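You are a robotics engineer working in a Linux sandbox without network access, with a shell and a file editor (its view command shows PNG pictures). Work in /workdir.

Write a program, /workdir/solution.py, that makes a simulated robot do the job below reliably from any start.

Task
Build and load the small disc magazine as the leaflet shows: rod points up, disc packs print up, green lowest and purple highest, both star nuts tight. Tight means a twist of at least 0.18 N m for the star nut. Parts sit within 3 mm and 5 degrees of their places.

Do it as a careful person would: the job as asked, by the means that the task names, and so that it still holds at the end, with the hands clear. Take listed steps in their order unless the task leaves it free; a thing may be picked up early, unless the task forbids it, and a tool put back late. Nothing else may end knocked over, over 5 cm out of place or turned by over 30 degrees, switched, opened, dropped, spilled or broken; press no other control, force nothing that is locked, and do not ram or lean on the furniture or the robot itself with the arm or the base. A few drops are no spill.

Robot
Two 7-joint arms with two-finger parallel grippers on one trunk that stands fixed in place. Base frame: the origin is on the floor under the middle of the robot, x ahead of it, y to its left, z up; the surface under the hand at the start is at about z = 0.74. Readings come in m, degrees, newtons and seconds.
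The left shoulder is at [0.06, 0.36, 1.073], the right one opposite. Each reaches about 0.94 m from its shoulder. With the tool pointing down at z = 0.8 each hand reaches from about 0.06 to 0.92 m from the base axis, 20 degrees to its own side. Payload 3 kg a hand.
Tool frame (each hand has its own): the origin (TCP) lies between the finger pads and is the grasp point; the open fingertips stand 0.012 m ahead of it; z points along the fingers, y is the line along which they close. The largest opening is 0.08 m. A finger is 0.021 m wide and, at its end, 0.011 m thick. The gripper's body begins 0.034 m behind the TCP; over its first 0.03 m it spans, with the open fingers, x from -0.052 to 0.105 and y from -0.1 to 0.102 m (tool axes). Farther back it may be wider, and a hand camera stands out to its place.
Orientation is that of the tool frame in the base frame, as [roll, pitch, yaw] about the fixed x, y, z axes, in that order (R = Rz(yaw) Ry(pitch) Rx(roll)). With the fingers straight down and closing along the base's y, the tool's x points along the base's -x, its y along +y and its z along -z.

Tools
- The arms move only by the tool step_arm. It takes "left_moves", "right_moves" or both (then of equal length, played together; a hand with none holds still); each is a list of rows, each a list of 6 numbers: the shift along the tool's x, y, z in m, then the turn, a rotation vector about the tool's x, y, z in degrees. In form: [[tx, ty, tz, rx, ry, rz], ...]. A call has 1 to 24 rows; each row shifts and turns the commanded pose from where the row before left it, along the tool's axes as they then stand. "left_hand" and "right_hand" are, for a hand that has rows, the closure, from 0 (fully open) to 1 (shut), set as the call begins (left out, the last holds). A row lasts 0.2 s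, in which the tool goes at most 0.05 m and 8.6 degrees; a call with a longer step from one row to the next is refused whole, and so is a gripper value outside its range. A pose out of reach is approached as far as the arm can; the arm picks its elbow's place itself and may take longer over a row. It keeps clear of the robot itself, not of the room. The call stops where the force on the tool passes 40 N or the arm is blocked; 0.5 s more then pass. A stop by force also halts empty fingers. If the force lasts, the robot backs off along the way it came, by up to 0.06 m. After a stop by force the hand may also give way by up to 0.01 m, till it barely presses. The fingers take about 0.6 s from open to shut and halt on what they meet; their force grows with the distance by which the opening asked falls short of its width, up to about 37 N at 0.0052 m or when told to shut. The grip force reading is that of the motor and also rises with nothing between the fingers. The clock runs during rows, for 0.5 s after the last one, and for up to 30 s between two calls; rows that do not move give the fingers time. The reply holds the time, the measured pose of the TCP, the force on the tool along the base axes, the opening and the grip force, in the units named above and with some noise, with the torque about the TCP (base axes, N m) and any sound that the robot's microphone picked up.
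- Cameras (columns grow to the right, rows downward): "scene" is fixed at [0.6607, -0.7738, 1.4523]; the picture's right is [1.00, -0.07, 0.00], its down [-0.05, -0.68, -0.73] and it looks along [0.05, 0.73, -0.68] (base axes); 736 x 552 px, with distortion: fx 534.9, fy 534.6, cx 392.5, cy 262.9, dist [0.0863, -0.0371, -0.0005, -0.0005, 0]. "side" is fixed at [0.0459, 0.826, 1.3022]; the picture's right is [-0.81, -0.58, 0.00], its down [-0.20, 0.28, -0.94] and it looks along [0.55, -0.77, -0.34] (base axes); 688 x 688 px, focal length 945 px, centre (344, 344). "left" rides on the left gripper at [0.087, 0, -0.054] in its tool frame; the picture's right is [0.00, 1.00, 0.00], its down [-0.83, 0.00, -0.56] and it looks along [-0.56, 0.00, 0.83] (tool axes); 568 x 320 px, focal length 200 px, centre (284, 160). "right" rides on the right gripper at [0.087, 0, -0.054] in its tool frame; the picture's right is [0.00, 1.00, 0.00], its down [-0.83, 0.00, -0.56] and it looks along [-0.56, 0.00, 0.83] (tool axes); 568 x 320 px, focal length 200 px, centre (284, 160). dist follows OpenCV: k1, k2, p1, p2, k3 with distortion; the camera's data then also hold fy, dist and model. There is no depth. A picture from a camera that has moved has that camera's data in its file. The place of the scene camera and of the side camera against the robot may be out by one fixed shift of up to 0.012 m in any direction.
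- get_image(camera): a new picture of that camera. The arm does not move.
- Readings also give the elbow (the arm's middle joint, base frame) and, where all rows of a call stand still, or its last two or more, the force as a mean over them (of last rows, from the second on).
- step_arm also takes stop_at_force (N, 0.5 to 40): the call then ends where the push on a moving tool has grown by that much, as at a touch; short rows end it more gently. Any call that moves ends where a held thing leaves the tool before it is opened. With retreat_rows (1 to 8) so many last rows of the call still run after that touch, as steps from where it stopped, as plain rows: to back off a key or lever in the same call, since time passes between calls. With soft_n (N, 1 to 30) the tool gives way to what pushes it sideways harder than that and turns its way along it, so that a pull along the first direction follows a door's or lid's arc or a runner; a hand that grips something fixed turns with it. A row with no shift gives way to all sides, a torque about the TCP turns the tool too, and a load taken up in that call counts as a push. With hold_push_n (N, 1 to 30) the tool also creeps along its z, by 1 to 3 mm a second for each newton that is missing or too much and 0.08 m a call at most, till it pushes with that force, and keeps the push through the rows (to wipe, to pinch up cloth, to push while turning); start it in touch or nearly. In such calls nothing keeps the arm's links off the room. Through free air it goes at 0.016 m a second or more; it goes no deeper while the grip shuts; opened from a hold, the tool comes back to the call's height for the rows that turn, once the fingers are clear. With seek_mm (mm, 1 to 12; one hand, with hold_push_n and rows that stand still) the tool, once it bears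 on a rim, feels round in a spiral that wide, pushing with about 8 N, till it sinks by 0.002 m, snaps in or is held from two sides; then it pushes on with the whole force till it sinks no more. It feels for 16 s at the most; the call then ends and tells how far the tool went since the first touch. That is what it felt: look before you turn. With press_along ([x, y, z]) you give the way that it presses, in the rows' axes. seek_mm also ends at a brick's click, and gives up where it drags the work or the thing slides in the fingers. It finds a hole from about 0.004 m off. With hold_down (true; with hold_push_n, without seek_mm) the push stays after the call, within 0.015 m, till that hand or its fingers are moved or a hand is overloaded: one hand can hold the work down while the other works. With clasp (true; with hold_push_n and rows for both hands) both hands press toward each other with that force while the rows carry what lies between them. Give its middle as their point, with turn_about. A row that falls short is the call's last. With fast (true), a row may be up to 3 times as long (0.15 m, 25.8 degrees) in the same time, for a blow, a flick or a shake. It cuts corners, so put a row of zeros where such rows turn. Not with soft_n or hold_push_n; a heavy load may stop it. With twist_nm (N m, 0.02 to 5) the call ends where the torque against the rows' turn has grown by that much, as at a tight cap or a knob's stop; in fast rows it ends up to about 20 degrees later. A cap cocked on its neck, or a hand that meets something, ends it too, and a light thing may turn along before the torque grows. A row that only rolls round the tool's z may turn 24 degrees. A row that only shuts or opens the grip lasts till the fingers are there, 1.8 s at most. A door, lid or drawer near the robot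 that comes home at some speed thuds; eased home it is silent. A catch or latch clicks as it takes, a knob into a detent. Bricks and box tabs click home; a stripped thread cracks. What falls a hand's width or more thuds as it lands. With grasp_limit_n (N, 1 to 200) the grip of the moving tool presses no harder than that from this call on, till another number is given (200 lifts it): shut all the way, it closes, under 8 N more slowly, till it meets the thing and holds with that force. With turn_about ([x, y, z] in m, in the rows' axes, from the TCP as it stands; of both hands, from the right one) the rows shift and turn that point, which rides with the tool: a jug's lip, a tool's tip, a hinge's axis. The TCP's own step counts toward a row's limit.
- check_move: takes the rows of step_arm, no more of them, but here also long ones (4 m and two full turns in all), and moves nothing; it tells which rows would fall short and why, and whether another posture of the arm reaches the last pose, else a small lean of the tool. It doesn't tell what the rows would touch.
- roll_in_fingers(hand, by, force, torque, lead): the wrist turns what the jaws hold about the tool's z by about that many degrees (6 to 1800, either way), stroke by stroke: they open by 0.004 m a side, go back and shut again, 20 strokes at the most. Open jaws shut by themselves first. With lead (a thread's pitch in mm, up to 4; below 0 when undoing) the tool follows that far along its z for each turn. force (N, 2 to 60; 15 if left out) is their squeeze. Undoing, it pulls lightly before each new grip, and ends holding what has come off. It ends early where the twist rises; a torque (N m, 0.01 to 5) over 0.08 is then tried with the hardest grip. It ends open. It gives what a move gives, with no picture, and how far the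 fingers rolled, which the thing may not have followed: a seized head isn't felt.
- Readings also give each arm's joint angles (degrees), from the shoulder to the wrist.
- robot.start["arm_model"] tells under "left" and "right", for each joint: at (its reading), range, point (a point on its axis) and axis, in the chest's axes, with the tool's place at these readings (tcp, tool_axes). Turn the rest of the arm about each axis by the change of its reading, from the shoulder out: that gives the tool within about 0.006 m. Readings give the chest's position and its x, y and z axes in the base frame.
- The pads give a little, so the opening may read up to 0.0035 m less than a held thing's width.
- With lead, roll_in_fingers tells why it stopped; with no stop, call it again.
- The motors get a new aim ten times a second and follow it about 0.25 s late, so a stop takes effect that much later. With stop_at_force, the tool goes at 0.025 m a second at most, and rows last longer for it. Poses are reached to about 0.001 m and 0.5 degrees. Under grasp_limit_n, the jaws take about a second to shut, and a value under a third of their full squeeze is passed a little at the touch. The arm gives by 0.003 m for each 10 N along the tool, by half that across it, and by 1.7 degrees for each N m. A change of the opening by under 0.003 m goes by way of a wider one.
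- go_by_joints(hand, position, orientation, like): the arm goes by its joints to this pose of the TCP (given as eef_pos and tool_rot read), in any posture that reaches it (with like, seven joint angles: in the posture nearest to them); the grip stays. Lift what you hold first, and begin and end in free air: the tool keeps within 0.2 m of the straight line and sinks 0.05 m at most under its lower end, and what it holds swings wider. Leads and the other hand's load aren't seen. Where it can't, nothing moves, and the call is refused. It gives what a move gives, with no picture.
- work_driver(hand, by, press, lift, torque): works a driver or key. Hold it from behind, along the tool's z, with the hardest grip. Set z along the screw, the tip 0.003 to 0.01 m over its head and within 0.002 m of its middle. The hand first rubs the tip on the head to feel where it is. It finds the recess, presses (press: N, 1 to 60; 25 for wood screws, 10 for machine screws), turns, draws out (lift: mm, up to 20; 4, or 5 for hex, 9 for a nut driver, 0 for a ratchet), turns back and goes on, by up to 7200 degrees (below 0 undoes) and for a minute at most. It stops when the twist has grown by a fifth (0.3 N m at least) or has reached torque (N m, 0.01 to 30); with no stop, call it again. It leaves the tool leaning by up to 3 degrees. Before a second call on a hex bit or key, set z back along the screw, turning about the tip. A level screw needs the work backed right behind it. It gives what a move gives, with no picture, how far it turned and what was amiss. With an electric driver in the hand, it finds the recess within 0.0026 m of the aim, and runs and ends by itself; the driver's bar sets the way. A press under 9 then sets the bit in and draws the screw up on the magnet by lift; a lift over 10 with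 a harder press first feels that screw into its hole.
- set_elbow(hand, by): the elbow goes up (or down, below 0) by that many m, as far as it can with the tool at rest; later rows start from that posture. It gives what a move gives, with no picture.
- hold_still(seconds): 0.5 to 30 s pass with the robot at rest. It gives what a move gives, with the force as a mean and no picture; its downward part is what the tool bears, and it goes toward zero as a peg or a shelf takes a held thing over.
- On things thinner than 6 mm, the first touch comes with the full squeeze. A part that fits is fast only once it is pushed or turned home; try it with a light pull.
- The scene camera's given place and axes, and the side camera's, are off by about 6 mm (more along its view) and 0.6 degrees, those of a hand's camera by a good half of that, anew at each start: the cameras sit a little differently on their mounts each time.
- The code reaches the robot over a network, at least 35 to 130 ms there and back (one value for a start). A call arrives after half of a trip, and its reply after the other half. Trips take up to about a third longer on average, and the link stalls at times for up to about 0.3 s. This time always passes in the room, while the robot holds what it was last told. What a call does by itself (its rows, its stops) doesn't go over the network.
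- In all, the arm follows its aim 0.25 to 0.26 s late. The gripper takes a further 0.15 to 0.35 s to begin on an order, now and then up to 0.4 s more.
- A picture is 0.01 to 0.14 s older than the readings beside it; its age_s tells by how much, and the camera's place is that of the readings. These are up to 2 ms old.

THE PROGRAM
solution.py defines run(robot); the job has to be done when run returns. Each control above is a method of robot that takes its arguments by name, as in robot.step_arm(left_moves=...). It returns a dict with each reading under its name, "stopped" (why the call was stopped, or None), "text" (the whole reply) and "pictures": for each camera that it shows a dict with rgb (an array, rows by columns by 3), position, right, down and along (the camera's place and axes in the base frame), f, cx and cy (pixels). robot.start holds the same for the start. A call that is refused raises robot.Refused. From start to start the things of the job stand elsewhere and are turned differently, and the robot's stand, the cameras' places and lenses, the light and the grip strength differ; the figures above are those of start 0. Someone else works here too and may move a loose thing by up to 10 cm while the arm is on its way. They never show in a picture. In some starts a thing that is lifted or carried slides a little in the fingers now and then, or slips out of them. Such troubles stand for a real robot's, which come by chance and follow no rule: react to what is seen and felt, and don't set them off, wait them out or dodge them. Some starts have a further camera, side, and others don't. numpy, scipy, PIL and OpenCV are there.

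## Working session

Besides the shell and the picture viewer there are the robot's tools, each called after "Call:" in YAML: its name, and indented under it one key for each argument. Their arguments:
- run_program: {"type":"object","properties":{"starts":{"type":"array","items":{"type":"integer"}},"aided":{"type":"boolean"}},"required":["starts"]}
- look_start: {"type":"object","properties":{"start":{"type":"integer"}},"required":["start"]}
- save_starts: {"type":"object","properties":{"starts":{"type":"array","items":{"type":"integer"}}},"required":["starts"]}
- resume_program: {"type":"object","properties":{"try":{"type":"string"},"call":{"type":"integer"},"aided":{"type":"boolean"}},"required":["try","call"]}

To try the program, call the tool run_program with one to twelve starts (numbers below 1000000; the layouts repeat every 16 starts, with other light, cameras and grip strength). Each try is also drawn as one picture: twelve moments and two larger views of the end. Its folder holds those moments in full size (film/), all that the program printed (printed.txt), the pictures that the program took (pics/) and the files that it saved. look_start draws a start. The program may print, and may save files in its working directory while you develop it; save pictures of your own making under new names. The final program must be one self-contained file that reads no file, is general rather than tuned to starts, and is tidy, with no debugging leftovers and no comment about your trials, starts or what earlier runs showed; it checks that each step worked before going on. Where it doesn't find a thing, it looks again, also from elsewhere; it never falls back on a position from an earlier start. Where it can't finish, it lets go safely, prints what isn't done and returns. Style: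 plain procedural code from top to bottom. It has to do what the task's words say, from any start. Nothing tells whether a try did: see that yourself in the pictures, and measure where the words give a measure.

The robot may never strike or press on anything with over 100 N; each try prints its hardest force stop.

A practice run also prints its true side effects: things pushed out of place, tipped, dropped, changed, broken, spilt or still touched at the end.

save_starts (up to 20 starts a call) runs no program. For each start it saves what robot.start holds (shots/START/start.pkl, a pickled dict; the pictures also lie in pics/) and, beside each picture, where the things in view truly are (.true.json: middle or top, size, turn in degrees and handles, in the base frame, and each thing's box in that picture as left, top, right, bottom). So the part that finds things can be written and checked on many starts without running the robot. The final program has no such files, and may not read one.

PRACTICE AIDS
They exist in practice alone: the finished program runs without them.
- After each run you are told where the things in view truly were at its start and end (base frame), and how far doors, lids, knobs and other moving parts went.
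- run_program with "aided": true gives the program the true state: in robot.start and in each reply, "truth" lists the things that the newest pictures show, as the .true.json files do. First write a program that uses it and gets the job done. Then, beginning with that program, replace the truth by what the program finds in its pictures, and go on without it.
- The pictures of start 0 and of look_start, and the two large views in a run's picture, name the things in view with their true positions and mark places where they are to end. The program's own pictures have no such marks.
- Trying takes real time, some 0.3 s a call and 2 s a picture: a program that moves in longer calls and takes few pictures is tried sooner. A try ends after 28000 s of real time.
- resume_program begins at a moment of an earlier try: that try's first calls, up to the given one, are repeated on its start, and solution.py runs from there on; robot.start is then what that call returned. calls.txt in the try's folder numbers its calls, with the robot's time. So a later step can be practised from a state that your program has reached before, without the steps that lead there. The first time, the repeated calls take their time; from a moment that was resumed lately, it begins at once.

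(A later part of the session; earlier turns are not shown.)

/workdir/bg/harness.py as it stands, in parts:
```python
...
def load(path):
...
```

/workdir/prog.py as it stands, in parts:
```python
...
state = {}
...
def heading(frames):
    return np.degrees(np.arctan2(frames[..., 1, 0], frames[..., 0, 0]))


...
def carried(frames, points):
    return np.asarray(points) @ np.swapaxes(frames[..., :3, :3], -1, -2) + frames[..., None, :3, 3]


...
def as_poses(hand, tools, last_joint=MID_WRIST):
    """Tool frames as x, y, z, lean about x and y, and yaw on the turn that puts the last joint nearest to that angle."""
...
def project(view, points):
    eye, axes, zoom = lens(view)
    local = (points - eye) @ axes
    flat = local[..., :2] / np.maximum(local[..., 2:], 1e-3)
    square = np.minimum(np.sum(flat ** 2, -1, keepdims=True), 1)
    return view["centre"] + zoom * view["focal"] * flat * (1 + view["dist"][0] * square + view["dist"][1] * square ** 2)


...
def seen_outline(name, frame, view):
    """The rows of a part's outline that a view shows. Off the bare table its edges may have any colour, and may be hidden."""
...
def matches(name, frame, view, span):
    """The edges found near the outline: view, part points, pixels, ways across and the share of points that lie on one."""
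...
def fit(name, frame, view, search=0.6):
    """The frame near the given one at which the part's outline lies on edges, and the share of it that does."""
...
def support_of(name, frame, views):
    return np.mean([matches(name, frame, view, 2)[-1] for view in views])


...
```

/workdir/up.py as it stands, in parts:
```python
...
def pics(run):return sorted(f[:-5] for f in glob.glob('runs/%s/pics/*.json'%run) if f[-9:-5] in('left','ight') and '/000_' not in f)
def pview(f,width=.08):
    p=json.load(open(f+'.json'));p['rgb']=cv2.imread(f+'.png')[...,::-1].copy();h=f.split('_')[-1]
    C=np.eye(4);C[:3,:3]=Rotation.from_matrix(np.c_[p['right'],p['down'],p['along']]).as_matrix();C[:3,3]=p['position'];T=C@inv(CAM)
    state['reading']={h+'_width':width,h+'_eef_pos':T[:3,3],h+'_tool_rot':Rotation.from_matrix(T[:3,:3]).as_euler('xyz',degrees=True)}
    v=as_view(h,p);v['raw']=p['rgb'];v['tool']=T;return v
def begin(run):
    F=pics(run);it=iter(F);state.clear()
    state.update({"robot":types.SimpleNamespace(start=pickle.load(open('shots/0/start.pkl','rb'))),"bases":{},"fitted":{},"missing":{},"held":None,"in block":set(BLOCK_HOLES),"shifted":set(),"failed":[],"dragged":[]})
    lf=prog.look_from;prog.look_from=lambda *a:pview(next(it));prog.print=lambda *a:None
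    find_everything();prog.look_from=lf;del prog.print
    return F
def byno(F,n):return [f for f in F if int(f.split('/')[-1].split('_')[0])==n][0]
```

```bash
cd /workdir; python - <<'E'
import cv2,numpy as np,json
T=[]
for n in (244,247,256,259,422,424,430,433,445,447,462,465):
    f='runs/035_start194/pics/%03d_left'%n;im=cv2.imread(f+'.png');j=json.load(open(f+'.json'))
    cv2.putText(im,str(n)+' '+str(np.round(j['position'],3)),(5,20),0,.5,(0,255,255),1);T.append(im)
cv2.imwrite('v/a.png',np.vstack([np.hstack(T[i:i+3]) for i in range(0,12,3)]))
E
```

```text
(no output)
```

View /workdir/v/a.png

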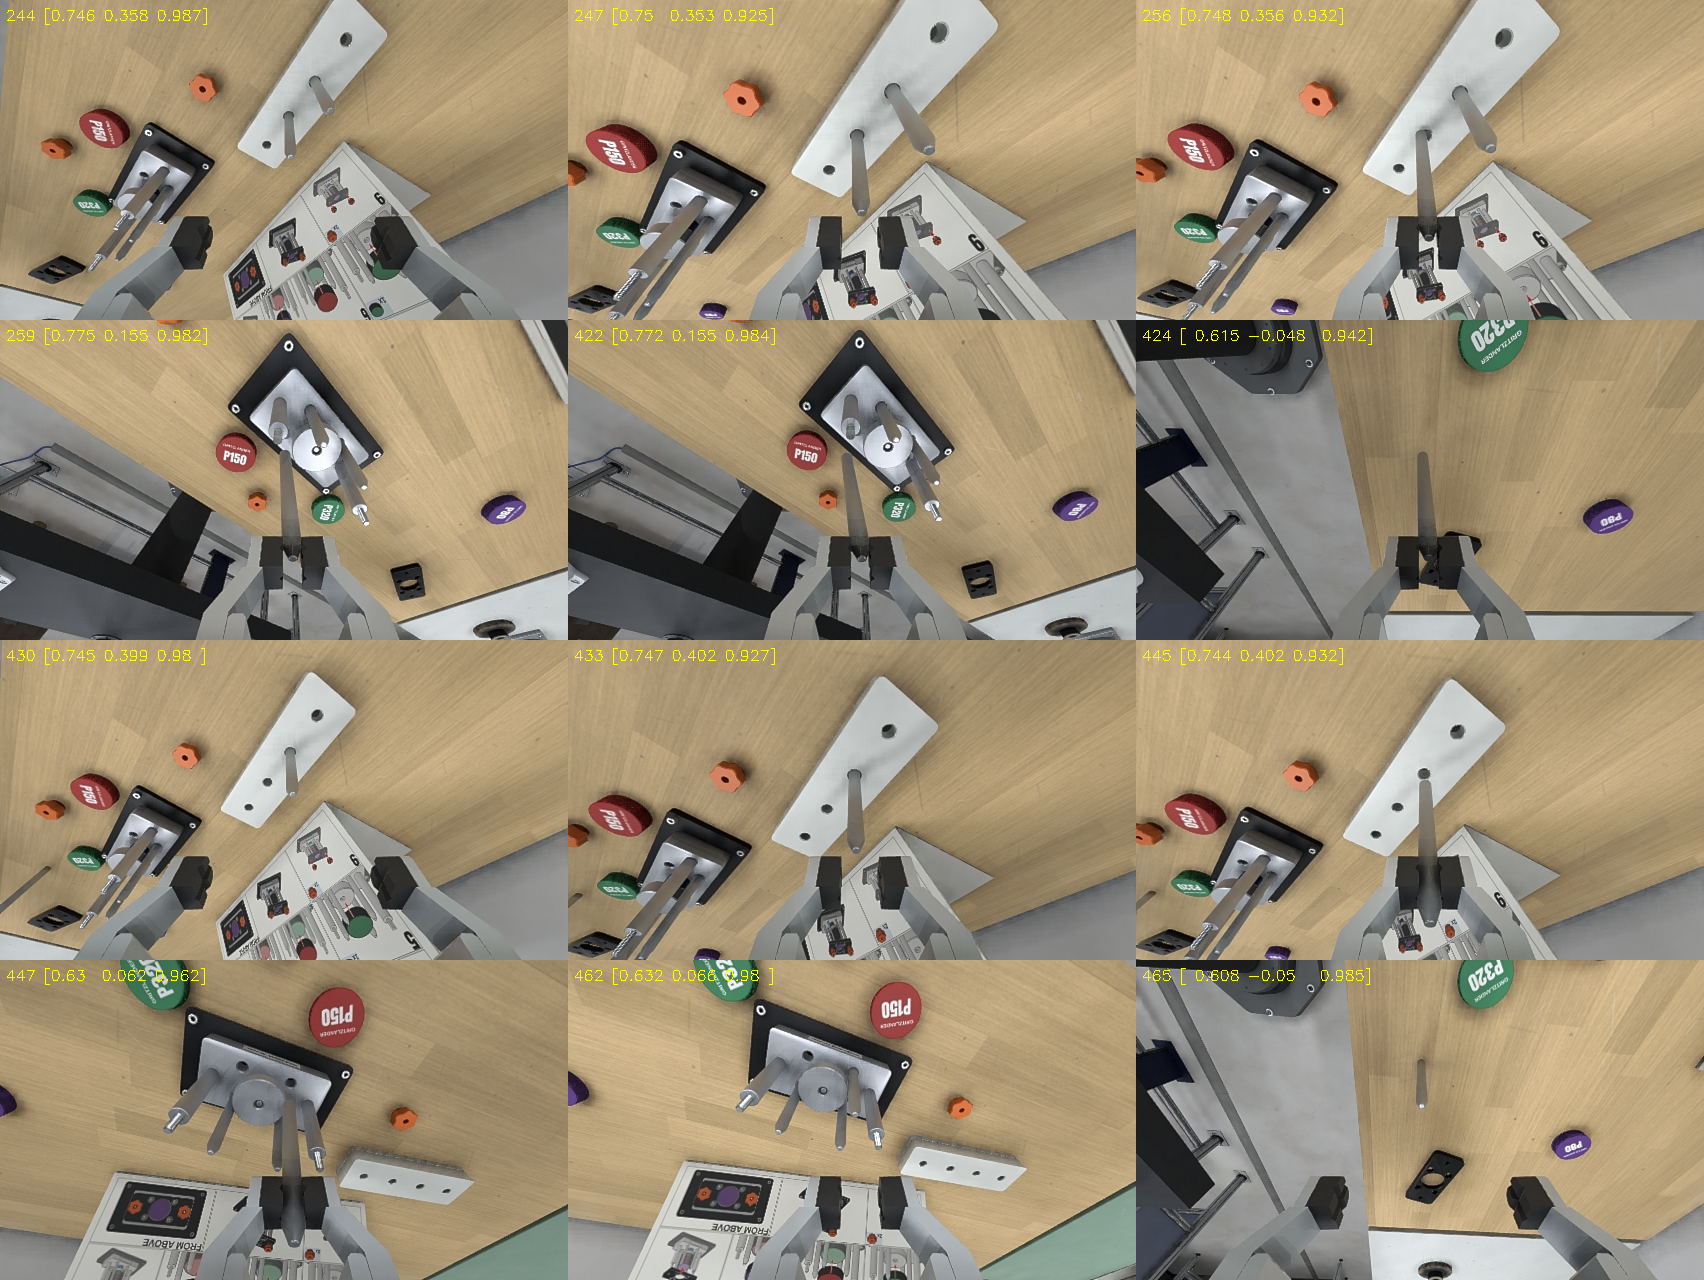

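Call:
run_program:
  starts: [200,201,202,203,204,205,206,207,208,209,210,211]
  aided: false

```text
start 200: the program ran to its end; ended at 1106 s after 503 calls; force stops 0; side effects: none; picture: runs/036_start200/film.png
truly, at the start (base frame, m): lift cylinder middle [0.641, 0.148, 0.764], turned -149.0 degrees; lift plate middle [0.594, 0.229, 0.747], turned 129.0 degrees; guide rod middle [0.809, 0.264, 0.801], turned -59.0 degrees; guide rod middle [0.832, 0.225, 0.801], turned -59.0 degrees; guide rod middle [0.856, 0.185, 0.801], turned -59.0 degrees; guide rod middle [0.879, 0.146, 0.801], turned -59.0 degrees; fine disc pack middle [0.655, -0.04, 0.747], turned 138.0 degrees; medium disc pack middle [0.697, -0.312, 0.747], turned -30.0 degrees; coarse disc pack middle [0.887, -0.413, 0.747], turned 2.0 degrees; ring plate middle [0.83, -0.155, 0.745], turned 30.0 degrees; star nut middle [0.685, -0.136, 0.749], turned 36.0 degrees; star nut middle [0.852, 0.063, 0.749], turned -138.0 degrees
truly, at the end (base frame, m): lift cylinder middle [0.73, -0.031, 0.772], turned -168.0 degrees; lift plate middle [0.73, -0.031, 0.792], turned 124.0 degrees; guide rod middle [0.748, -0.005, 0.801], turned -81.0 degrees; guide rod middle [0.748, -0.056, 0.801], turned -103.0 degrees; guide rod middle [0.712, -0.005, 0.801], turned 175.0 degrees; guide rod middle [0.712, -0.056, 0.801], turned -100.0 degrees; fine disc pack middle [0.73, -0.03, 0.806], turned -147.0 degrees; medium disc pack middle [0.73, -0.03, 0.821], turned 0.0 degrees; coarse disc pack middle [0.73, -0.029, 0.836], turned 87.0 degrees; ring plate middle [0.73, -0.031, 0.85], turned 90.0 degrees; star nut middle [0.73, -0.082, 0.864], turned 12.0 degrees; star nut middle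 [0.73, 0.022, 0.864], turned -67.0 degrees
The magazine is built and loaded.

start 201: the program ran to its end; ended at 1558 s after 668 calls; force stops 0; side effects: none; picture: runs/036_start201/film.png
truly, at the start (base frame, m): lift cylinder middle [0.693, 0.234, 0.764], turned 72.0 degrees; lift plate middle [0.594, -0.037, 0.747], turned 134.0 degrees; guide rod middle [0.763, 0.144, 0.801], turned -108.0 degrees; guide rod middle [0.749, 0.1, 0.801], turned -108.0 degrees; guide rod middle [0.735, 0.056, 0.801], turned -108.0 degrees; guide rod middle [0.721, 0.012, 0.801], turned -108.0 degrees; fine disc pack middle [0.675, -0.268, 0.747], turned -133.0 degrees; medium disc pack middle [0.8, -0.396, 0.747], turned -76.0 degrees; coarse disc pack middle [0.739, -0.529, 0.747], turned 22.0 degrees; ring plate middle [0.858, -0.166, 0.745], turned 118.0 degrees; star nut middle [0.891, -0.415, 0.749], turned 178.0 degrees; star nut middle [0.589, -0.543, 0.749], turned -34.0 degrees
truly, at the end (base frame, m): lift cylinder middle [0.73, -0.13, 0.772], turned 87.0 degrees; lift plate middle [0.73, -0.13, 0.792], turned 174.0 degrees; guide rod middle [0.712, -0.156, 0.801], turned -90.0 degrees; guide rod middle [0.712, -0.105, 0.801], turned -95.0 degrees; guide rod middle [0.748, -0.156, 0.801], turned -105.0 degrees; guide rod middle [0.748, -0.105, 0.801], turned -90.0 degrees; fine disc pack middle [0.731, -0.131, 0.806], turned -108.0 degrees; medium disc pack middle [0.73, -0.13, 0.821], turned -37.0 degrees; coarse disc pack middle [0.731, -0.13, 0.836], turned 72.0 degrees; ring plate middle [0.731, -0.13, 0.85], turned 90.0 degrees; star nut middle [0.73, -0.078, 0.864], turned -147.0 degrees; star nut middle [0.73, -0.182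, 0.864], turned -32.0 degrees; vane block middle [0.635, 0.84, 0.75], turned -90.0 degrees
The magazine is built and loaded.

start 202: the program ran to its end; ended at 1607 s after 715 calls; force stops 0; side effects: none; picture: runs/036_start202/film.png
truly, at the start (base frame, m): lift cylinder middle [0.865, 0.229, 0.764], turned -98.0 degrees; lift plate middle [0.663, 0.319, 0.747], turned 59.0 degrees; guide rod middle [0.799, 0.311, 0.801], turned -91.0 degrees; guide rod middle [0.799, 0.265, 0.801], turned -91.0 degrees; guide rod middle [0.798, 0.219, 0.801], turned -91.0 degrees; guide rod middle [0.797, 0.173, 0.801], turned -91.0 degrees; fine disc pack middle [0.773, -0.236, 0.747], turned -36.0 degrees; medium disc pack middle [0.603, 0.1, 0.747], turned 126.0 degrees; coarse disc pack middle [0.598, -0.433, 0.747], turned 131.0 degrees; ring plate middle [0.662, -0.137, 0.745], turned 97.0 degrees; star nut middle [0.633, -0.025, 0.749], turned -115.0 degrees; star nut middle [0.848, -0.241, 0.749], turned -56.0 degrees; rod block middle [0.798, 0.242, 0.754], turned -91.0 degrees
truly, at the end (base frame, m): lift cylinder middle [0.73, 0.019, 0.772], turned 135.0 degrees; lift plate middle [0.729, 0.019, 0.792], turned -6.0 degrees; guide rod middle [0.712, 0.045, 0.801], turned -171.0 degrees; guide rod middle [0.748, -0.006, 0.801], turned -118.0 degrees; guide rod middle [0.712, -0.006, 0.801], turned -80.0 degrees; guide rod middle [0.748, 0.045, 0.801], turned 57.0 degrees; fine disc pack middle [0.731, 0.02, 0.806], turned -11.0 degrees; medium disc pack middle [0.73, 0.02, 0.821], turned 120.0 degrees; coarse disc pack middle [0.731, 0.019, 0.836], turned 176.0 degrees; ring plate middle [0.731, 0.02, 0.85], turned 90.0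 degrees; star nut middle [0.73, 0.072, 0.864], turned 149.0 degrees; star nut middle [0.73, -0.032, 0.864], turned -73.0 degrees; worn disc middle [0.72, -0.8, 0.754], turned -50.0 degrees
The cylinder slipped out of the fingers.
The left arm was stopped: stopped in row 2 (left hand): the held thing left the tool; the commanded pose is now the measured one
The rod 1 slipped out of the fingers.
The nut 2 slipped out of the fingers.
The magazine is built and loaded.

start 203: the program ran to its end; ended at 1102 s after 499 calls; force stops 0; side effects: none; picture: runs/036_start203/film.png
truly, at the start (base frame, m): lift cylinder middle [0.638, 0.148, 0.764], turned 107.0 degrees; lift plate middle [0.599, 0.285, 0.747], turned -155.0 degrees; guide rod middle [0.827, 0.272, 0.801], turned -120.0 degrees; guide rod middle [0.804, 0.232, 0.801], turned -120.0 degrees; guide rod middle [0.781, 0.192, 0.801], turned -120.0 degrees; guide rod middle [0.758, 0.152, 0.801], turned -120.0 degrees; fine disc pack middle [0.862, -0.334, 0.747], turned -34.0 degrees; medium disc pack middle [0.753, -0.118, 0.747], turned 8.0 degrees; coarse disc pack middle [0.598, -0.009, 0.747], turned -39.0 degrees; ring plate middle [0.886, -0.111, 0.745], turned 61.0 degrees; star nut middle [0.807, 0.06, 0.749], turned -164.0 degrees; star nut middle [0.88, 0.062, 0.749], turned -149.0 degrees; rod block middle [0.793, 0.212, 0.754], turned -120.0 degrees
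truly, at the end (base frame, m): lift cylinder middle [0.73, 0.02, 0.772], turned 92.0 degrees; lift plate middle [0.73, 0.02, 0.792], turned -166.0 degrees; guide rod middle [0.748, -0.006, 0.801], turned -160.0 degrees; guide rod middle [0.748, 0.045, 0.801], turned -135.0 degrees; guide rod middle [0.712, -0.006, 0.801], turned -105.0 degrees; guide rod middle [0.712, 0.045, 0.801], turned 165.0 degrees; fine disc pack middle [0.73, 0.02, 0.806], turned 35.0 degrees; medium disc pack middle [0.73, 0.02, 0.821], turned 18.0 degrees; coarse disc pack middle [0.73, 0.02, 0.836], turned -23.0 degrees; ring plate middle [0.729, 0.019, 0.85], turned 90.0 degrees; star nut middle [0.73, 0.072, 0.864], turned -67.0 degrees; star nut middle [0.73, -0.032, 0.864], turned -51.0 degrees; worn disc middle [0.72, -0.8, 0.754], turned -50.0 degrees
The magazine is built and loaded.

start 204: the program ran to its end; ended at 1352 s after 649 calls; force stops 0; side effects: none; picture: runs/036_start204/film.png
truly, at the start (base frame, m): lift cylinder middle [0.65, 0.045, 0.764], turned -61.0 degrees; lift plate middle [0.833, 0.182, 0.747], turned 163.0 degrees; guide rod middle [0.72, 0.23, 0.801], turned -91.0 degrees; guide rod middle [0.719, 0.184, 0.801], turned -91.0 degrees; guide rod middle [0.718, 0.138, 0.801], turned -91.0 degrees; guide rod middle [0.717, 0.092, 0.801], turned -91.0 degrees; fine disc pack middle [0.607, -0.192, 0.747], turned 1.0 degrees; medium disc pack middle [0.588, 0.12, 0.747], turned 38.0 degrees; coarse disc pack middle [0.726, -0.166, 0.747], turned 168.0 degrees; ring plate middle [0.728, -0.244, 0.745], turned -179.0 degrees; star nut middle [0.706, -0.368, 0.749], turned -19.0 degrees; star nut middle [0.85, -0.229,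 0.749], turned -121.0 degrees; rod block middle [0.718, 0.161, 0.754], turned -91.0 degrees
truly, at the end (base frame, m): lift cylinder middle [0.73, -0.031, 0.772], turned -16.0 degrees; lift plate middle [0.73, -0.031, 0.792], turned 107.0 degrees; guide rod middle [0.712, -0.056, 0.801], turned -115.0 degrees; guide rod middle [0.712, -0.005, 0.801], turned 165.0 degrees; guide rod middle [0.748, -0.056, 0.801], turned -80.0 degrees; guide rod middle [0.748, -0.005, 0.801], turned -100.0 degrees; fine disc pack middle [0.731, -0.029, 0.806], turned 15.0 degrees; medium disc pack middle [0.73, -0.031, 0.821], turned 27.0 degrees; coarse disc pack middle [0.729, -0.03, 0.836], turned -172.0 degrees; ring plate middle [0.729, -0.031, 0.85], turned -90.0 degrees; star nut middle [0.73, -0.082, 0.864], turned -29.0 degrees; star nut middle [0.73, 0.022, 0.864], turned -102.0 degrees
The block is not seen where it should be.
The block is not seen where it should be.
The block is not seen where it should be.
The block is not seen where it should be.
The block is not seen where it should be.
The block is not seen where it should be.
The block is not seen where it should be.
The block is not seen where it should be.
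The block is not seen where it should be.
The green is not seen where it should be.
The magazine is built and loaded.

start 205: the program ran to its end; ended at 1404 s after 590 calls; force stops 0; side effects: none; picture: runs/036_start205/film.png
truly, at the start (base frame, m): lift cylinder middle [0.776, -0.183, 0.764], turned -20.0 degrees; lift plate middle [0.565, 0.045, 0.747], turned 103.0 degrees; guide rod middle [0.865, 0.274, 0.801], turned -121.0 degrees; guide rod middle [0.841, 0.235, 0.801], turned -121.0 degrees; guide rod middle [0.817, 0.195, 0.801], turned -121.0 degrees; guide rod middle [0.793, 0.156, 0.801], turned -121.0 degrees; fine disc pack middle [0.913, -0.154, 0.747], turned -57.0 degrees; medium disc pack middle [0.667, 0.098, 0.747], turned 18.0 degrees; coarse disc pack middle [0.686, -0.434, 0.747], turned -174.0 degrees; ring plate middle [0.644, -0.151, 0.745], turned -84.0 degrees; star nut middle [0.874, 0.038, 0.749], turned 24.0 degrees; star nut middle [0.815, -0.315, 0.749], turned -172.0 degrees; rod block middle [0.829, 0.215, 0.754], turned -121.0 degrees
truly, at the end (base frame, m): lift cylinder middle [0.73, -0.03, 0.772], turned -12.0 degrees; lift plate middle [0.73, -0.03, 0.792], turned 83.0 degrees; guide rod middle [0.712, -0.056, 0.801], turned -145.0 degrees; guide rod middle [0.712, -0.005, 0.801], turned 150.0 degrees; guide rod middle [0.748, -0.056, 0.801], turned -168.0 degrees; guide rod middle [0.748, -0.005, 0.801], turned -135.0 degrees; fine disc pack middle [0.73, -0.03, 0.806], turned -162.0 degrees; medium disc pack middle [0.731, -0.03, 0.821], turned 4.0 degrees; coarse disc pack middle [0.73, -0.03, 0.836], turned -134.0 degrees; ring plate middle [0.729, -0.03, 0.85], turned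 -90.0 degrees; star nut middle [0.73, 0.022, 0.864], turned 92.0 degrees; star nut middle [0.73, -0.082, 0.864], turned 174.0 degrees
The cylinder slipped out of the fingers.
The nut 1 slipped out of the fingers.
The nut 1 slipped out of the fingers.
The magazine is built and loaded.

start 206: the program ran to its end; ended at 1033 s after 473 calls; force stops 0; side effects: none; picture: runs/036_start206/film.png
truly, at the start (base frame, m): lift cylinder middle [0.596, 0.069, 0.764], turned 6.0 degrees; lift plate middle [0.585, 0.133, 0.747], turned 172.0 degrees; guide rod middle [0.808, 0.332, 0.801], turned -77.0 degrees; guide rod middle [0.819, 0.287, 0.801], turned -77.0 degrees; guide rod middle [0.829, 0.242, 0.801], turned -77.0 degrees; guide rod middle [0.84, 0.197, 0.801], turned -77.0 degrees; fine disc pack middle [0.608, -0.149, 0.747], turned 88.0 degrees; medium disc pack middle [0.813, 0.032, 0.747], turned -176.0 degrees; coarse disc pack middle [0.622, 0.006, 0.747], turned -89.0 degrees; ring plate middle [0.748, -0.217, 0.745], turned 10.0 degrees; star nut middle [0.624, -0.254, 0.749], turned -120.0 degrees; star nut middle [0.818, -0.099, 0.749], turned -42.0 degrees
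truly, at the end (base frame, m): lift cylinder middle [0.73, 0.02, 0.772], turned 15.0 degrees; lift plate middle [0.731, 0.02, 0.792], turned 176.0 degrees; guide rod middle [0.748, 0.045, 0.801], turned -100.0 degrees; guide rod middle [0.748, -0.006, 0.801], turned -115.0 degrees; guide rod middle [0.712, 0.045, 0.801], turned -161.0 degrees; guide rod middle [0.712, -0.006, 0.801], turned -110.0 degrees; fine disc pack middle [0.73, 0.02, 0.806], turned 104.0 degrees; medium disc pack middle [0.731, 0.019, 0.821], turned -66.0 degrees; coarse disc pack middle [0.73, 0.02, 0.836], turned -39.0 degrees; ring plate middle [0.73, 0.021, 0.85], turned 90.0 degrees; star nut middle [0.73, -0.032, 0.864], turned -137.0 degrees; star nut middle [0.73, 0.072, 0.864], turned 9.0 degrees; worn disc middle [0.72, -0.8, 0.754], turned -50.0 degrees; rod block middle [0.824, 0.265, 0.754], turned -77.0 degrees
The magazine is built and loaded.

start 207: the program ran to its end; ended at 1434 s after 571 calls; force stops 0; side effects: none; picture: runs/036_start207/film.png
truly, at the start (base frame, m): lift cylinder middle [0.942, 0.305, 0.764], turned 125.0 degrees; lift plate middle [0.588, 0.29, 0.747], turned -140.0 degrees; guide rod middle [0.805, 0.376, 0.801], turned -92.0 degrees; guide rod middle [0.803, 0.33, 0.801], turned -92.0 degrees; guide rod middle [0.801, 0.284, 0.801], turned -92.0 degrees; guide rod middle [0.8, 0.238, 0.801], turned -92.0 degrees; fine disc pack middle [0.586, -0.24, 0.747], turned 61.0 degrees; medium disc pack middle [0.932, -0.225, 0.747], turned 173.0 degrees; coarse disc pack middle [0.745, -0.352, 0.747], turned 94.0 degrees; ring plate middle [0.772, -0.159, 0.745], turned -67.0 degrees; star nut middle [0.809, 0.026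, 0.749], turned -65.0 degrees; star nut middle [0.606, -0.006, 0.749], turned 163.0 degrees
truly, at the end (base frame, m): lift cylinder middle [0.73, 0.07, 0.772], turned 170.0 degrees; lift plate middle [0.73, 0.07, 0.792], turned -150.0 degrees; guide rod middle [0.712, 0.095, 0.801], turned 174.0 degrees; guide rod middle [0.748, 0.096, 0.801], turned -101.0 degrees; guide rod middle [0.748, 0.045, 0.801], turned -129.0 degrees; guide rod middle [0.712, 0.045, 0.801], turned -85.0 degrees; fine disc pack middle [0.729, 0.069, 0.806], turned 85.0 degrees; medium disc pack middle [0.731, 0.07, 0.821], turned 72.0 degrees; coarse disc pack middle [0.73, 0.07, 0.836], turned 134.0 degrees; ring plate middle [0.731, 0.07, 0.85], turned -90.0 degrees; star nut middle [0.73, 0.018, 0.864], turned 29.0 degrees; star nut middle [0.73, 0.122, 0.864], turned -174.0 degrees; worn disc middle [0.72, -0.75, 0.754], turned -50.0 degrees; rod block middle [0.802, 0.307, 0.754], turned -92.0 degrees
The red lies a little off.
The ring slipped out of the fingers.
The right arm was stopped: stopped in row 3 (right hand): the held thing left the tool; the commanded pose is now the measured one
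The nut 2 slipped out of the fingers.
The left arm was stopped: stopped in row 3 (left hand): the held thing left the tool; the commanded pose is now the measured one
The magazine is built and loaded.

start 208: the program ran to its end; ended at 1254 s after 509 calls; force stops 0; side effects: none; picture: runs/036_start208/film.png
truly, at the start (base frame, m): lift cylinder middle [0.653, 0.13, 0.764], turned 120.0 degrees; lift plate middle [0.643, 0.06, 0.747], turned -76.0 degrees; guide rod middle [0.795, 0.247, 0.801], turned -53.0 degrees; guide rod middle [0.822, 0.21, 0.801], turned -53.0 degrees; guide rod middle [0.85, 0.174, 0.801], turned -53.0 degrees; guide rod middle [0.878, 0.137, 0.801], turned -53.0 degrees; fine disc pack middle [0.66, -0.191, 0.747], turned -25.0 degrees; medium disc pack middle [0.787, -0.256, 0.747], turned -148.0 degrees; coarse disc pack middle [0.693, -0.297, 0.747], turned -18.0 degrees; ring plate middle [0.757, -0.409, 0.745], turned 160.0 degrees; star nut middle [0.747, -0.152, 0.749], turned -12.0 degrees; star nut middle [0.867, -0.063, 0.749], turned -118.0 degrees; rod block middle [0.836, 0.192, 0.754], turned -53.0 degrees
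truly, at the end (base frame, m): lift cylinder middle [0.73, -0.03, 0.772], turned 120.0 degrees; lift plate middle [0.73, -0.03, 0.792], turned -81.0 degrees; guide rod middle [0.748, -0.005, 0.801], turned -75.0 degrees; guide rod middle [0.748, -0.056, 0.801], turned -104.0 degrees; guide rod middle [0.712, -0.004, 0.801], turned -170.0 degrees; guide rod middle [0.712, -0.056, 0.801], turned -60.0 degrees; fine disc pack middle [0.73, -0.03, 0.806], turned -5.0 degrees; medium disc pack middle [0.73, -0.03, 0.821], turned -123.0 degrees; coarse disc pack middle [0.73, -0.03, 0.836], turned 12.0 degrees; ring plate middle [0.731, -0.03, 0.85], turned -90.0 degrees; star nut middle [0.73, 0.022, 0.864], turned -55.0 degrees; star nut middle [0.73, -0.082, 0.864], turned 66.0 degrees
The nut 2 is not seen where it should be.
The magazine is built and loaded.

start 209: the program ran to its end; ended at 1087 s after 491 calls; force stops 0; side effects: none; picture: runs/036_start209/film.png
truly, at the start (base frame, m): lift cylinder middle [0.836, 0.159, 0.764], turned 126.0 degrees; lift plate middle [0.899, 0.305, 0.747], turned -134.0 degrees; guide rod middle [0.784, 0.485, 0.801], turned -88.0 degrees; guide rod middle [0.786, 0.439, 0.801], turned -88.0 degrees; guide rod middle [0.788, 0.393, 0.801], turned -88.0 degrees; guide rod middle [0.79, 0.347, 0.801], turned -88.0 degrees; fine disc pack middle [0.68, -0.105, 0.747], turned -168.0 degrees; medium disc pack middle [0.615, 0.209, 0.747], turned 50.0 degrees; coarse disc pack middle [0.665, 0.026, 0.747], turned -57.0 degrees; ring plate middle [0.819, -0.057, 0.745], turned 86.0 degrees; star nut middle [0.893, 0.152, 0.749], turned 23.0 degrees; star nut middle [0.661, 0.121, 0.749], turned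 128.0 degrees
truly, at the end (base frame, m): lift cylinder middle [0.73, 0.169, 0.772], turned 49.0 degrees; lift plate middle [0.73, 0.17, 0.792], turned 120.0 degrees; guide rod middle [0.712, 0.144, 0.801], turned -101.0 degrees; guide rod middle [0.748, 0.144, 0.801], turned -140.0 degrees; guide rod middle [0.748, 0.195, 0.801], turned -106.0 degrees; guide rod middle [0.712, 0.195, 0.801], turned -175.0 degrees; fine disc pack middle [0.73, 0.169, 0.806], turned -168.0 degrees; medium disc pack middle [0.731, 0.17, 0.821], turned 26.0 degrees; coarse disc pack middle [0.73, 0.169, 0.836], turned -62.0 degrees; ring plate middle [0.73, 0.169, 0.85], turned 90.0 degrees; star nut middle [0.73, 0.222, 0.864], turned -44.0 degrees; star nut middle [0.73, 0.118, 0.864], turned 33.0 degrees; worn disc middle [0.72, -0.65, 0.754], turned -50.0 degrees; rod block middle [0.787, 0.416, 0.754], turned -88.0 degrees; new disc middle [0.75, -0.84, 0.848], turned -90.0 degrees
The magazine is built and loaded.

start 210: the program ran to its end; ended at 1499 s after 626 calls; force stops 0; side effects: none; picture: runs/036_start210/film.png
truly, at the start (base frame, m): lift cylinder middle [0.564, 0.291, 0.764], turned 27.0 degrees; lift plate middle [0.689, 0.35, 0.747], turned 100.0 degrees; guide rod middle [0.797, 0.382, 0.801], turned -84.0 degrees; guide rod middle [0.802, 0.336, 0.801], turned -84.0 degrees; guide rod middle [0.806, 0.29, 0.801], turned -84.0 degrees; guide rod middle [0.811, 0.244, 0.801], turned -84.0 degrees; fine disc pack middle [0.667, -0.045, 0.747], turned -142.0 degrees; medium disc pack middle [0.644, 0.115, 0.747], turned -62.0 degrees; coarse disc pack middle [0.861, -0.24, 0.747], turned -141.0 degrees; ring plate middle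 [0.657, -0.346, 0.745], turned -109.0 degrees; star nut middle [0.716, 0.248, 0.749], turned 51.0 degrees; star nut middle [0.603, 0.044, 0.749], turned 131.0 degrees; rod block middle [0.804, 0.313, 0.754], turned -84.0 degrees
truly, at the end (base frame, m): lift cylinder middle [0.73, 0.07, 0.772], turned 16.0 degrees; lift plate middle [0.731, 0.07, 0.792], turned 82.0 degrees; guide rod middle [0.712, 0.095, 0.801], turned -170.0 degrees; guide rod middle [0.712, 0.044, 0.801], turned -84.0 degrees; guide rod middle [0.748, 0.044, 0.801], turned -124.0 degrees; guide rod middle [0.748, 0.095, 0.801], turned -95.0 degrees; fine disc pack middle [0.729, 0.069, 0.806], turned -123.0 degrees; medium disc pack middle [0.729, 0.069, 0.821], turned -122.0 degrees; coarse disc pack middle [0.73, 0.071, 0.836], turned -91.0 degrees; ring plate middle [0.73, 0.07, 0.85], turned -90.0 degrees; star nut middle [0.73, 0.018, 0.864], turned 3.0 degrees; star nut middle [0.73, 0.122, 0.864], turned 69.0 degrees; worn disc middle [0.72, -0.75, 0.754], turned -50.0 degrees; rod block middle [0.804, 0.313, 0.754], turned -84.0 degrees
The plate slipped out of the fingers.
The plate slipped out of the fingers.
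The fingers met something on their way to the ring.
The ring is not seen where it should be.
The ring slipped out of the fingers.
The ring slipped out of the fingers.
The magazine is built and loaded.

start 211: the program ran to its end; ended at 956 s after 425 calls; force stops 0; side effects: none; picture: runs/036_start211/film.png
truly, at the start (base frame, m): lift cylinder middle [0.666, 0.201, 0.764], turned -70.0 degrees; lift plate middle [0.615, -0.084, 0.747], turned 40.0 degrees; guide rod middle [0.78, 0.278, 0.801], turned -64.0 degrees; guide rod middle [0.8, 0.236, 0.801], turned -64.0 degrees; guide rod middle [0.82, 0.195, 0.801], turned -64.0 degrees; guide rod middle [0.84, 0.153, 0.801], turned -64.0 degrees; fine disc pack middle [0.628, -0.198, 0.747], turned -172.0 degrees; medium disc pack middle [0.735, -0.328, 0.747], turned -122.0 degrees; coarse disc pack middle [0.849, -0.463, 0.747], turned 134.0 degrees; ring plate middle [0.864, -0.126, 0.745], turned -2.0 degrees; star nut middle [0.772, -0.235, 0.749], turned 44.0 degrees; star nut middle [0.59, -0.396, 0.749], turned -123.0 degrees; rod block middle [0.81, 0.215, 0.754], turned -64.0 degrees
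truly, at the end (base frame, m): lift cylinder middle [0.73, -0.031, 0.772], turned -126.0 degrees; lift plate middle [0.73, -0.031, 0.792], turned -16.0 degrees; guide rod middle [0.748, -0.056, 0.801], turned -175.0 degrees; guide rod middle [0.748, -0.005, 0.801], turned -85.0 degrees; guide rod middle [0.712, -0.005, 0.801], turned -141.0 degrees; guide rod middle [0.712, -0.056, 0.801], turned -66.0 degrees; fine disc pack middle [0.73, -0.03, 0.806], turned -152.0 degrees; medium disc pack middle [0.73, -0.031, 0.821], turned -91.0 degrees; coarse disc pack middle [0.73, -0.03, 0.836], turned -167.0 degrees; ring plate middle [0.73, -0.031, 0.85], turned 90.0 degrees; star nut middle [0.73, -0.082, 0.864], turned 28.0 degrees; star nut middle [0.73, 0.022, 0.864], turned -122.0 degrees
The magazine is built and loaded.
```

```bash
cd /workdir; cat > blk.py <<'E'
import sys,up
from up import *
run=sys.argv[1]
F=sorted(pics(run),key=lambda f:int(f.split('/')[-1].split('_')[0]));up.pics=lambda r:F
begin(run)
pickle.dump({k:v for k,v in state.items() if k not in('robot','first survey')},open('/tmp/s%s.pkl'%run[-3:],'wb'))
B=state['things']['block'];print(B[:3,3],heading(B))
for f in F[16:]:
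    v=pview(f);t=v['tool']
    if norm(t[:2,3]-B[:2,3])<.12 and t[2,3]<.96:
        fr,s=fit('block',B,v);print(f[-8:],t[:3,3].round(3),as_poses(v['hand'],t)[3:].round(0),round(s,2),((fr-B)[:2,3]*1000).round(1),round(support_of('block',B,[v]),2),len(seen_outline('block',B,v)))
E
python blk.py 036_start204
```

```text
[0.7178 0.1605 0.74  ] 88.48877424077352
088_left [0.834 0.183 0.792] [ -3.  -4. -35.] 1.0 [-0.5  5.9] 0.0 40
099_left [0.833 0.183 0.823] [ -3.  -4. -35.] 0.96 [0.  0.1] 0.92 51
159_left [0.719 0.227 0.929] [ -0.   0. -56.] 0.71 [-1.4  1. ] 0.58 150
173_left [0.72  0.228 0.929] [ -0.  -0. -56.] 0.79 [-1.3  0.7] 0.57 150
176_left [0.718 0.231 0.872] [ -0.  -0. -56.] 0.56 [-1.7  0.5] 0.47 136
192_left [0.719 0.096 0.927] [ -0.  -0. -66.] 0.97 [-0.1 -0.1] 0.97 101
195_left [0.714 0.09  0.874] [ -0.   0. -66.] 0.82 [-0.7  0.4] 0.57 96
202_left [0.715 0.09  0.878] [ -0.  -0. -66.] 0.84 [-0.4 -0. ] 0.69 97
26_right [0.716 0.137 0.932] [13. -8. 59.] 0.62 [ 0.  -0.5] 0.58 132
40_right [0.718 0.14  0.931] [13. -8. 59.] 0.66 [0.2 0.1] 0.64 129
53_right [0.716 0.136 0.932] [13. -8. 59.] 0.59 [0.3 0. ] 0.58 133
66_right [0.715 0.137 0.93 ] [13. -8. 59.] 0.64 [-0.1  0.3] 0.62 134
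79_right [0.716 0.137 0.932] [13. -8. 59.] 0.59 [-0.  -0.2] 0.56 132
92_right [0.72  0.135 0.932] [12. -9. 54.] 0.71 [0.4 0.3] 0.62 133
06_right [0.722 0.137 0.929] [13. -8. 58.] 0.74 [-0.1 -0.1] 0.67 129
09_right [0.715 0.14  0.875] [13. -8. 59.] 0.86 [0.3 0.5] 0.84 141
21_right [0.718 0.138 0.882] [13. -8. 59.] 0.74 [0.4 0.3] 0.66 140
351_left [0.718 0.182 0.928] [ -0.  -0. -61.] 0.85 [-0.6  0.9] 0.79 150
354_left [0.718 0.184 0.874] [ -0.  -0. -61.] 0.69 [-1.6  0.7] 0.43 150
369_left [0.719 0.181 0.929] [ -0.  -0. -31.] 0.93 [-0.6  0.7] 0.89 150
372_left [0.72  0.185 0.871] [  0.  -0. -32.] 0.92 [-0.3  0.7] 0.89 150
380_left [0.72  0.183 0.879] [ -0.   0. -31.] 0.91 [-0.2  0.1] 0.91 150
399_left [0.719 0.234 0.926] [ -0.  -0. -26.] 0.92 [-0.7  0.7] 0.91 150
402_left [0.718 0.227 0.872] [  0.  -0. -26.] 0.95 [-0.5  0.7] 0.88 148
414_left [0.72  0.232 0.879] [ -0.   0. -26.] 0.95 [-0.3  0.7] 0.94 150
```

```bash
cd /workdir; cat > blk2.py <<'E'
import sys,up
from up import *
run='036_start204';F=pics(run)
state.update(pickle.load(open('/tmp/s204.pkl','rb')));state['robot']=types.SimpleNamespace(start=pickle.load(open('shots/0/start.pkl','rb')))
B=state['things']['block'];T=[]
for n in (159,176,226,279,354,372):
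    v=pview(byno(F,n));fr,s=fit('block',B,v)
    im=cv2.resize(v['raw'],None,fx=1.5,fy=1.5,interpolation=cv2.INTER_CUBIC)
    for p in project(v,carried(B,seen_outline('block',B,v)[:,:3])):cv2.circle(im,tuple(np.int32(p*1.5+.75)),1,(255,0,0),-1)
    _,pts,found,_,_=matches('block',B,v,2)
    for p in found:cv2.circle(im,tuple(np.int32(p*1.5+.75)),1,(0,255,0),-1)
    cv2.putText(im,'%d %.2f'%(n,s),(5,20),0,.7,(255,255,0),2);T.append(im)
cv2.imwrite('v/a.png',np.vstack([np.hstack(T[i:i+2]) for i in range(0,6,2)])[...,::-1])
E
python blk2.py
```

```text
(no output)
```

View /workdir/v/a.png

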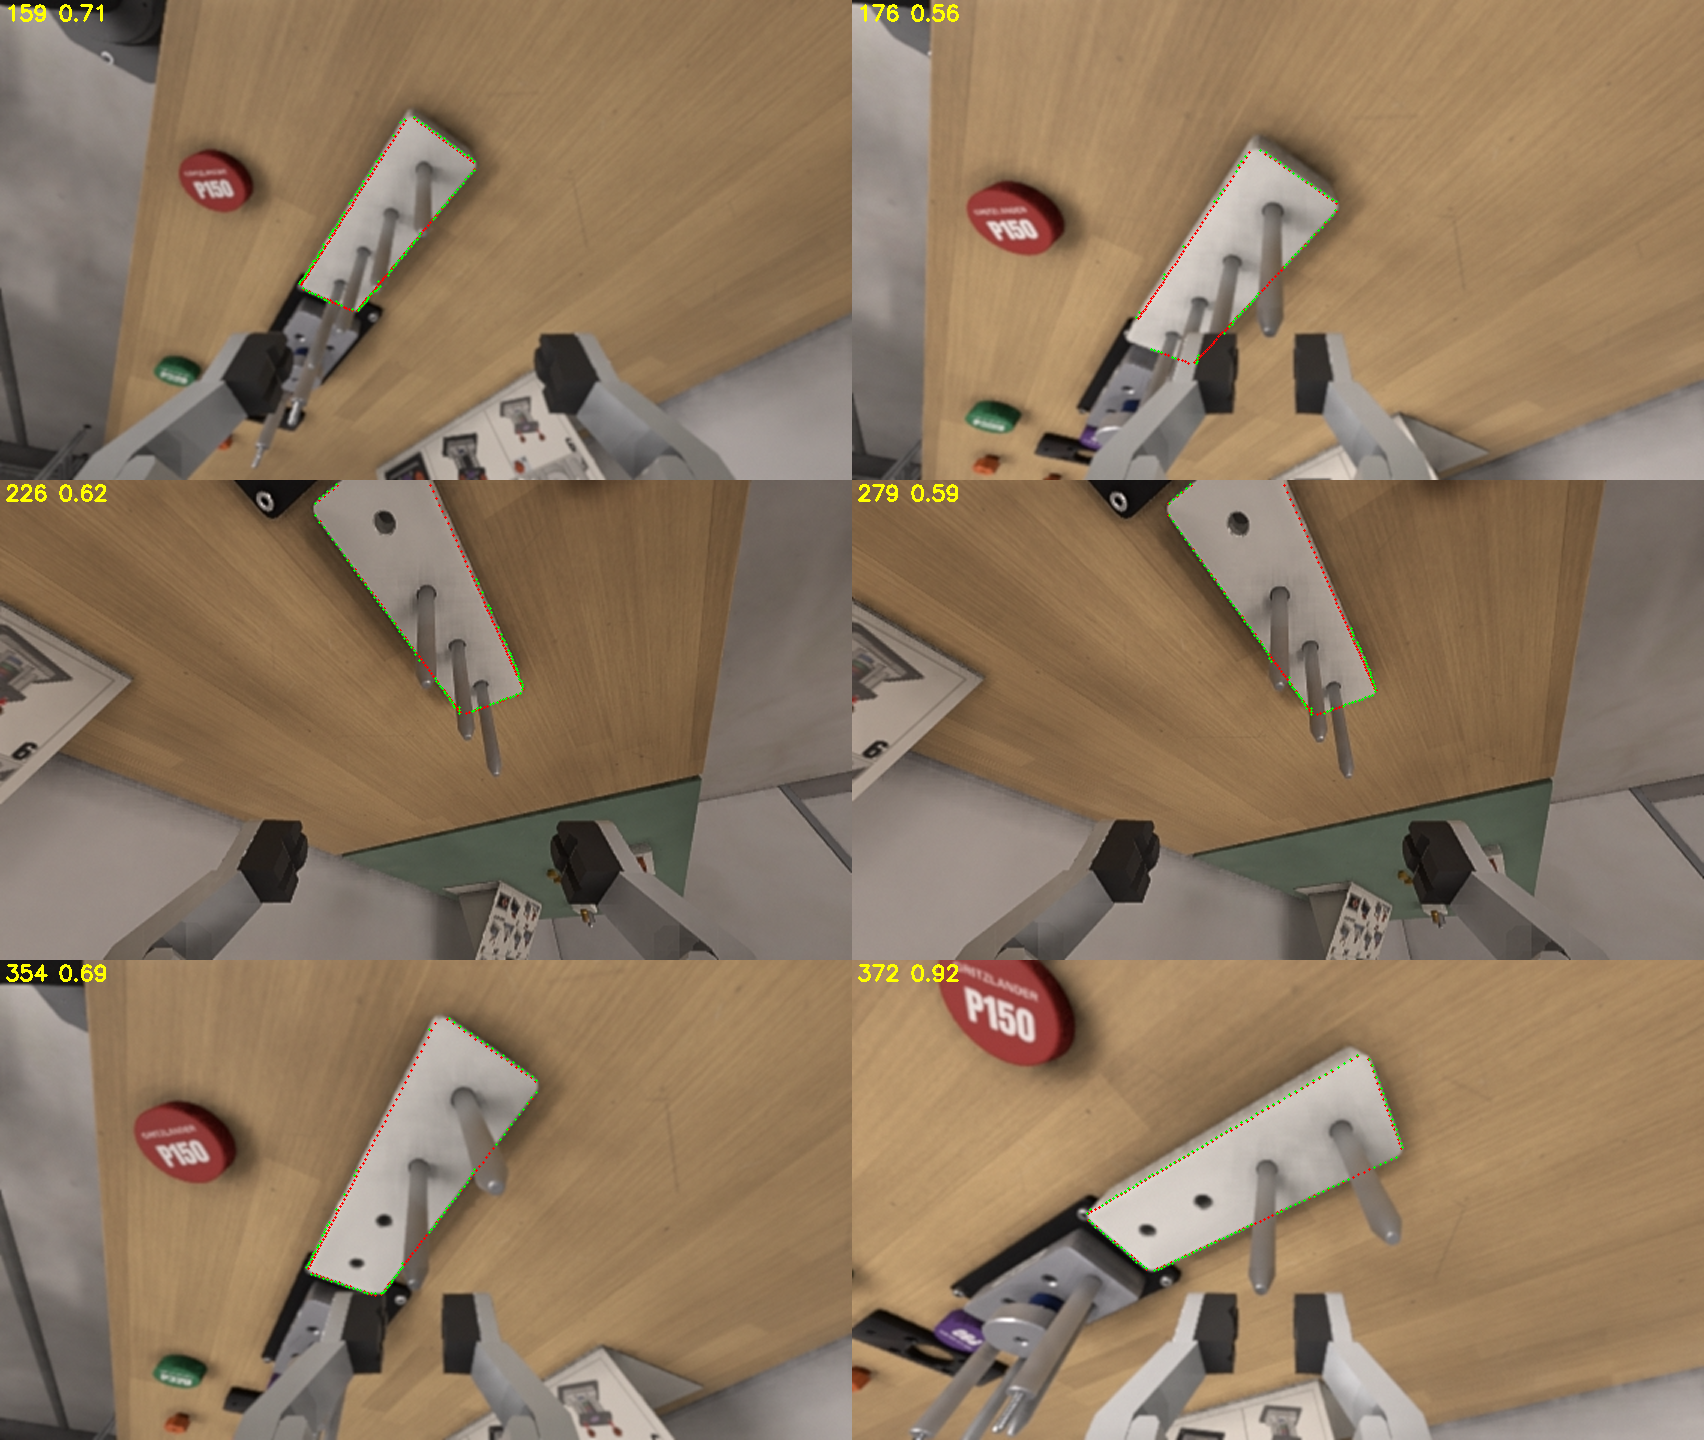

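```bash
cd /workdir; cat > cache.py <<'E'
import sys,up,os
from up import *
P=pics
for d in sorted(glob.glob('runs/03[56]_start*'))[int(sys.argv[1])::2]:
    run=d.split('/')[1]
    if os.path.exists('/tmp/s%s.pkl'%run[-3:]):continue
    F=sorted(P(run),key=lambda f:int(f.split('/')[-1].split('_')[0]));up.pics=lambda r:F
    begin(run)
    pickle.dump({k:v for k,v in state.items() if k not in('robot','first survey')},open('/tmp/s%s.pkl'%run[-3:],'wb'))
E
export OMP_NUM_THREADS=1 OPENBLAS_NUM_THREADS=1; (python cache.py 0 & python cache.py 1; wait); ls /tmp/s[12]??.pkl | wc -l
```

```text
25
```

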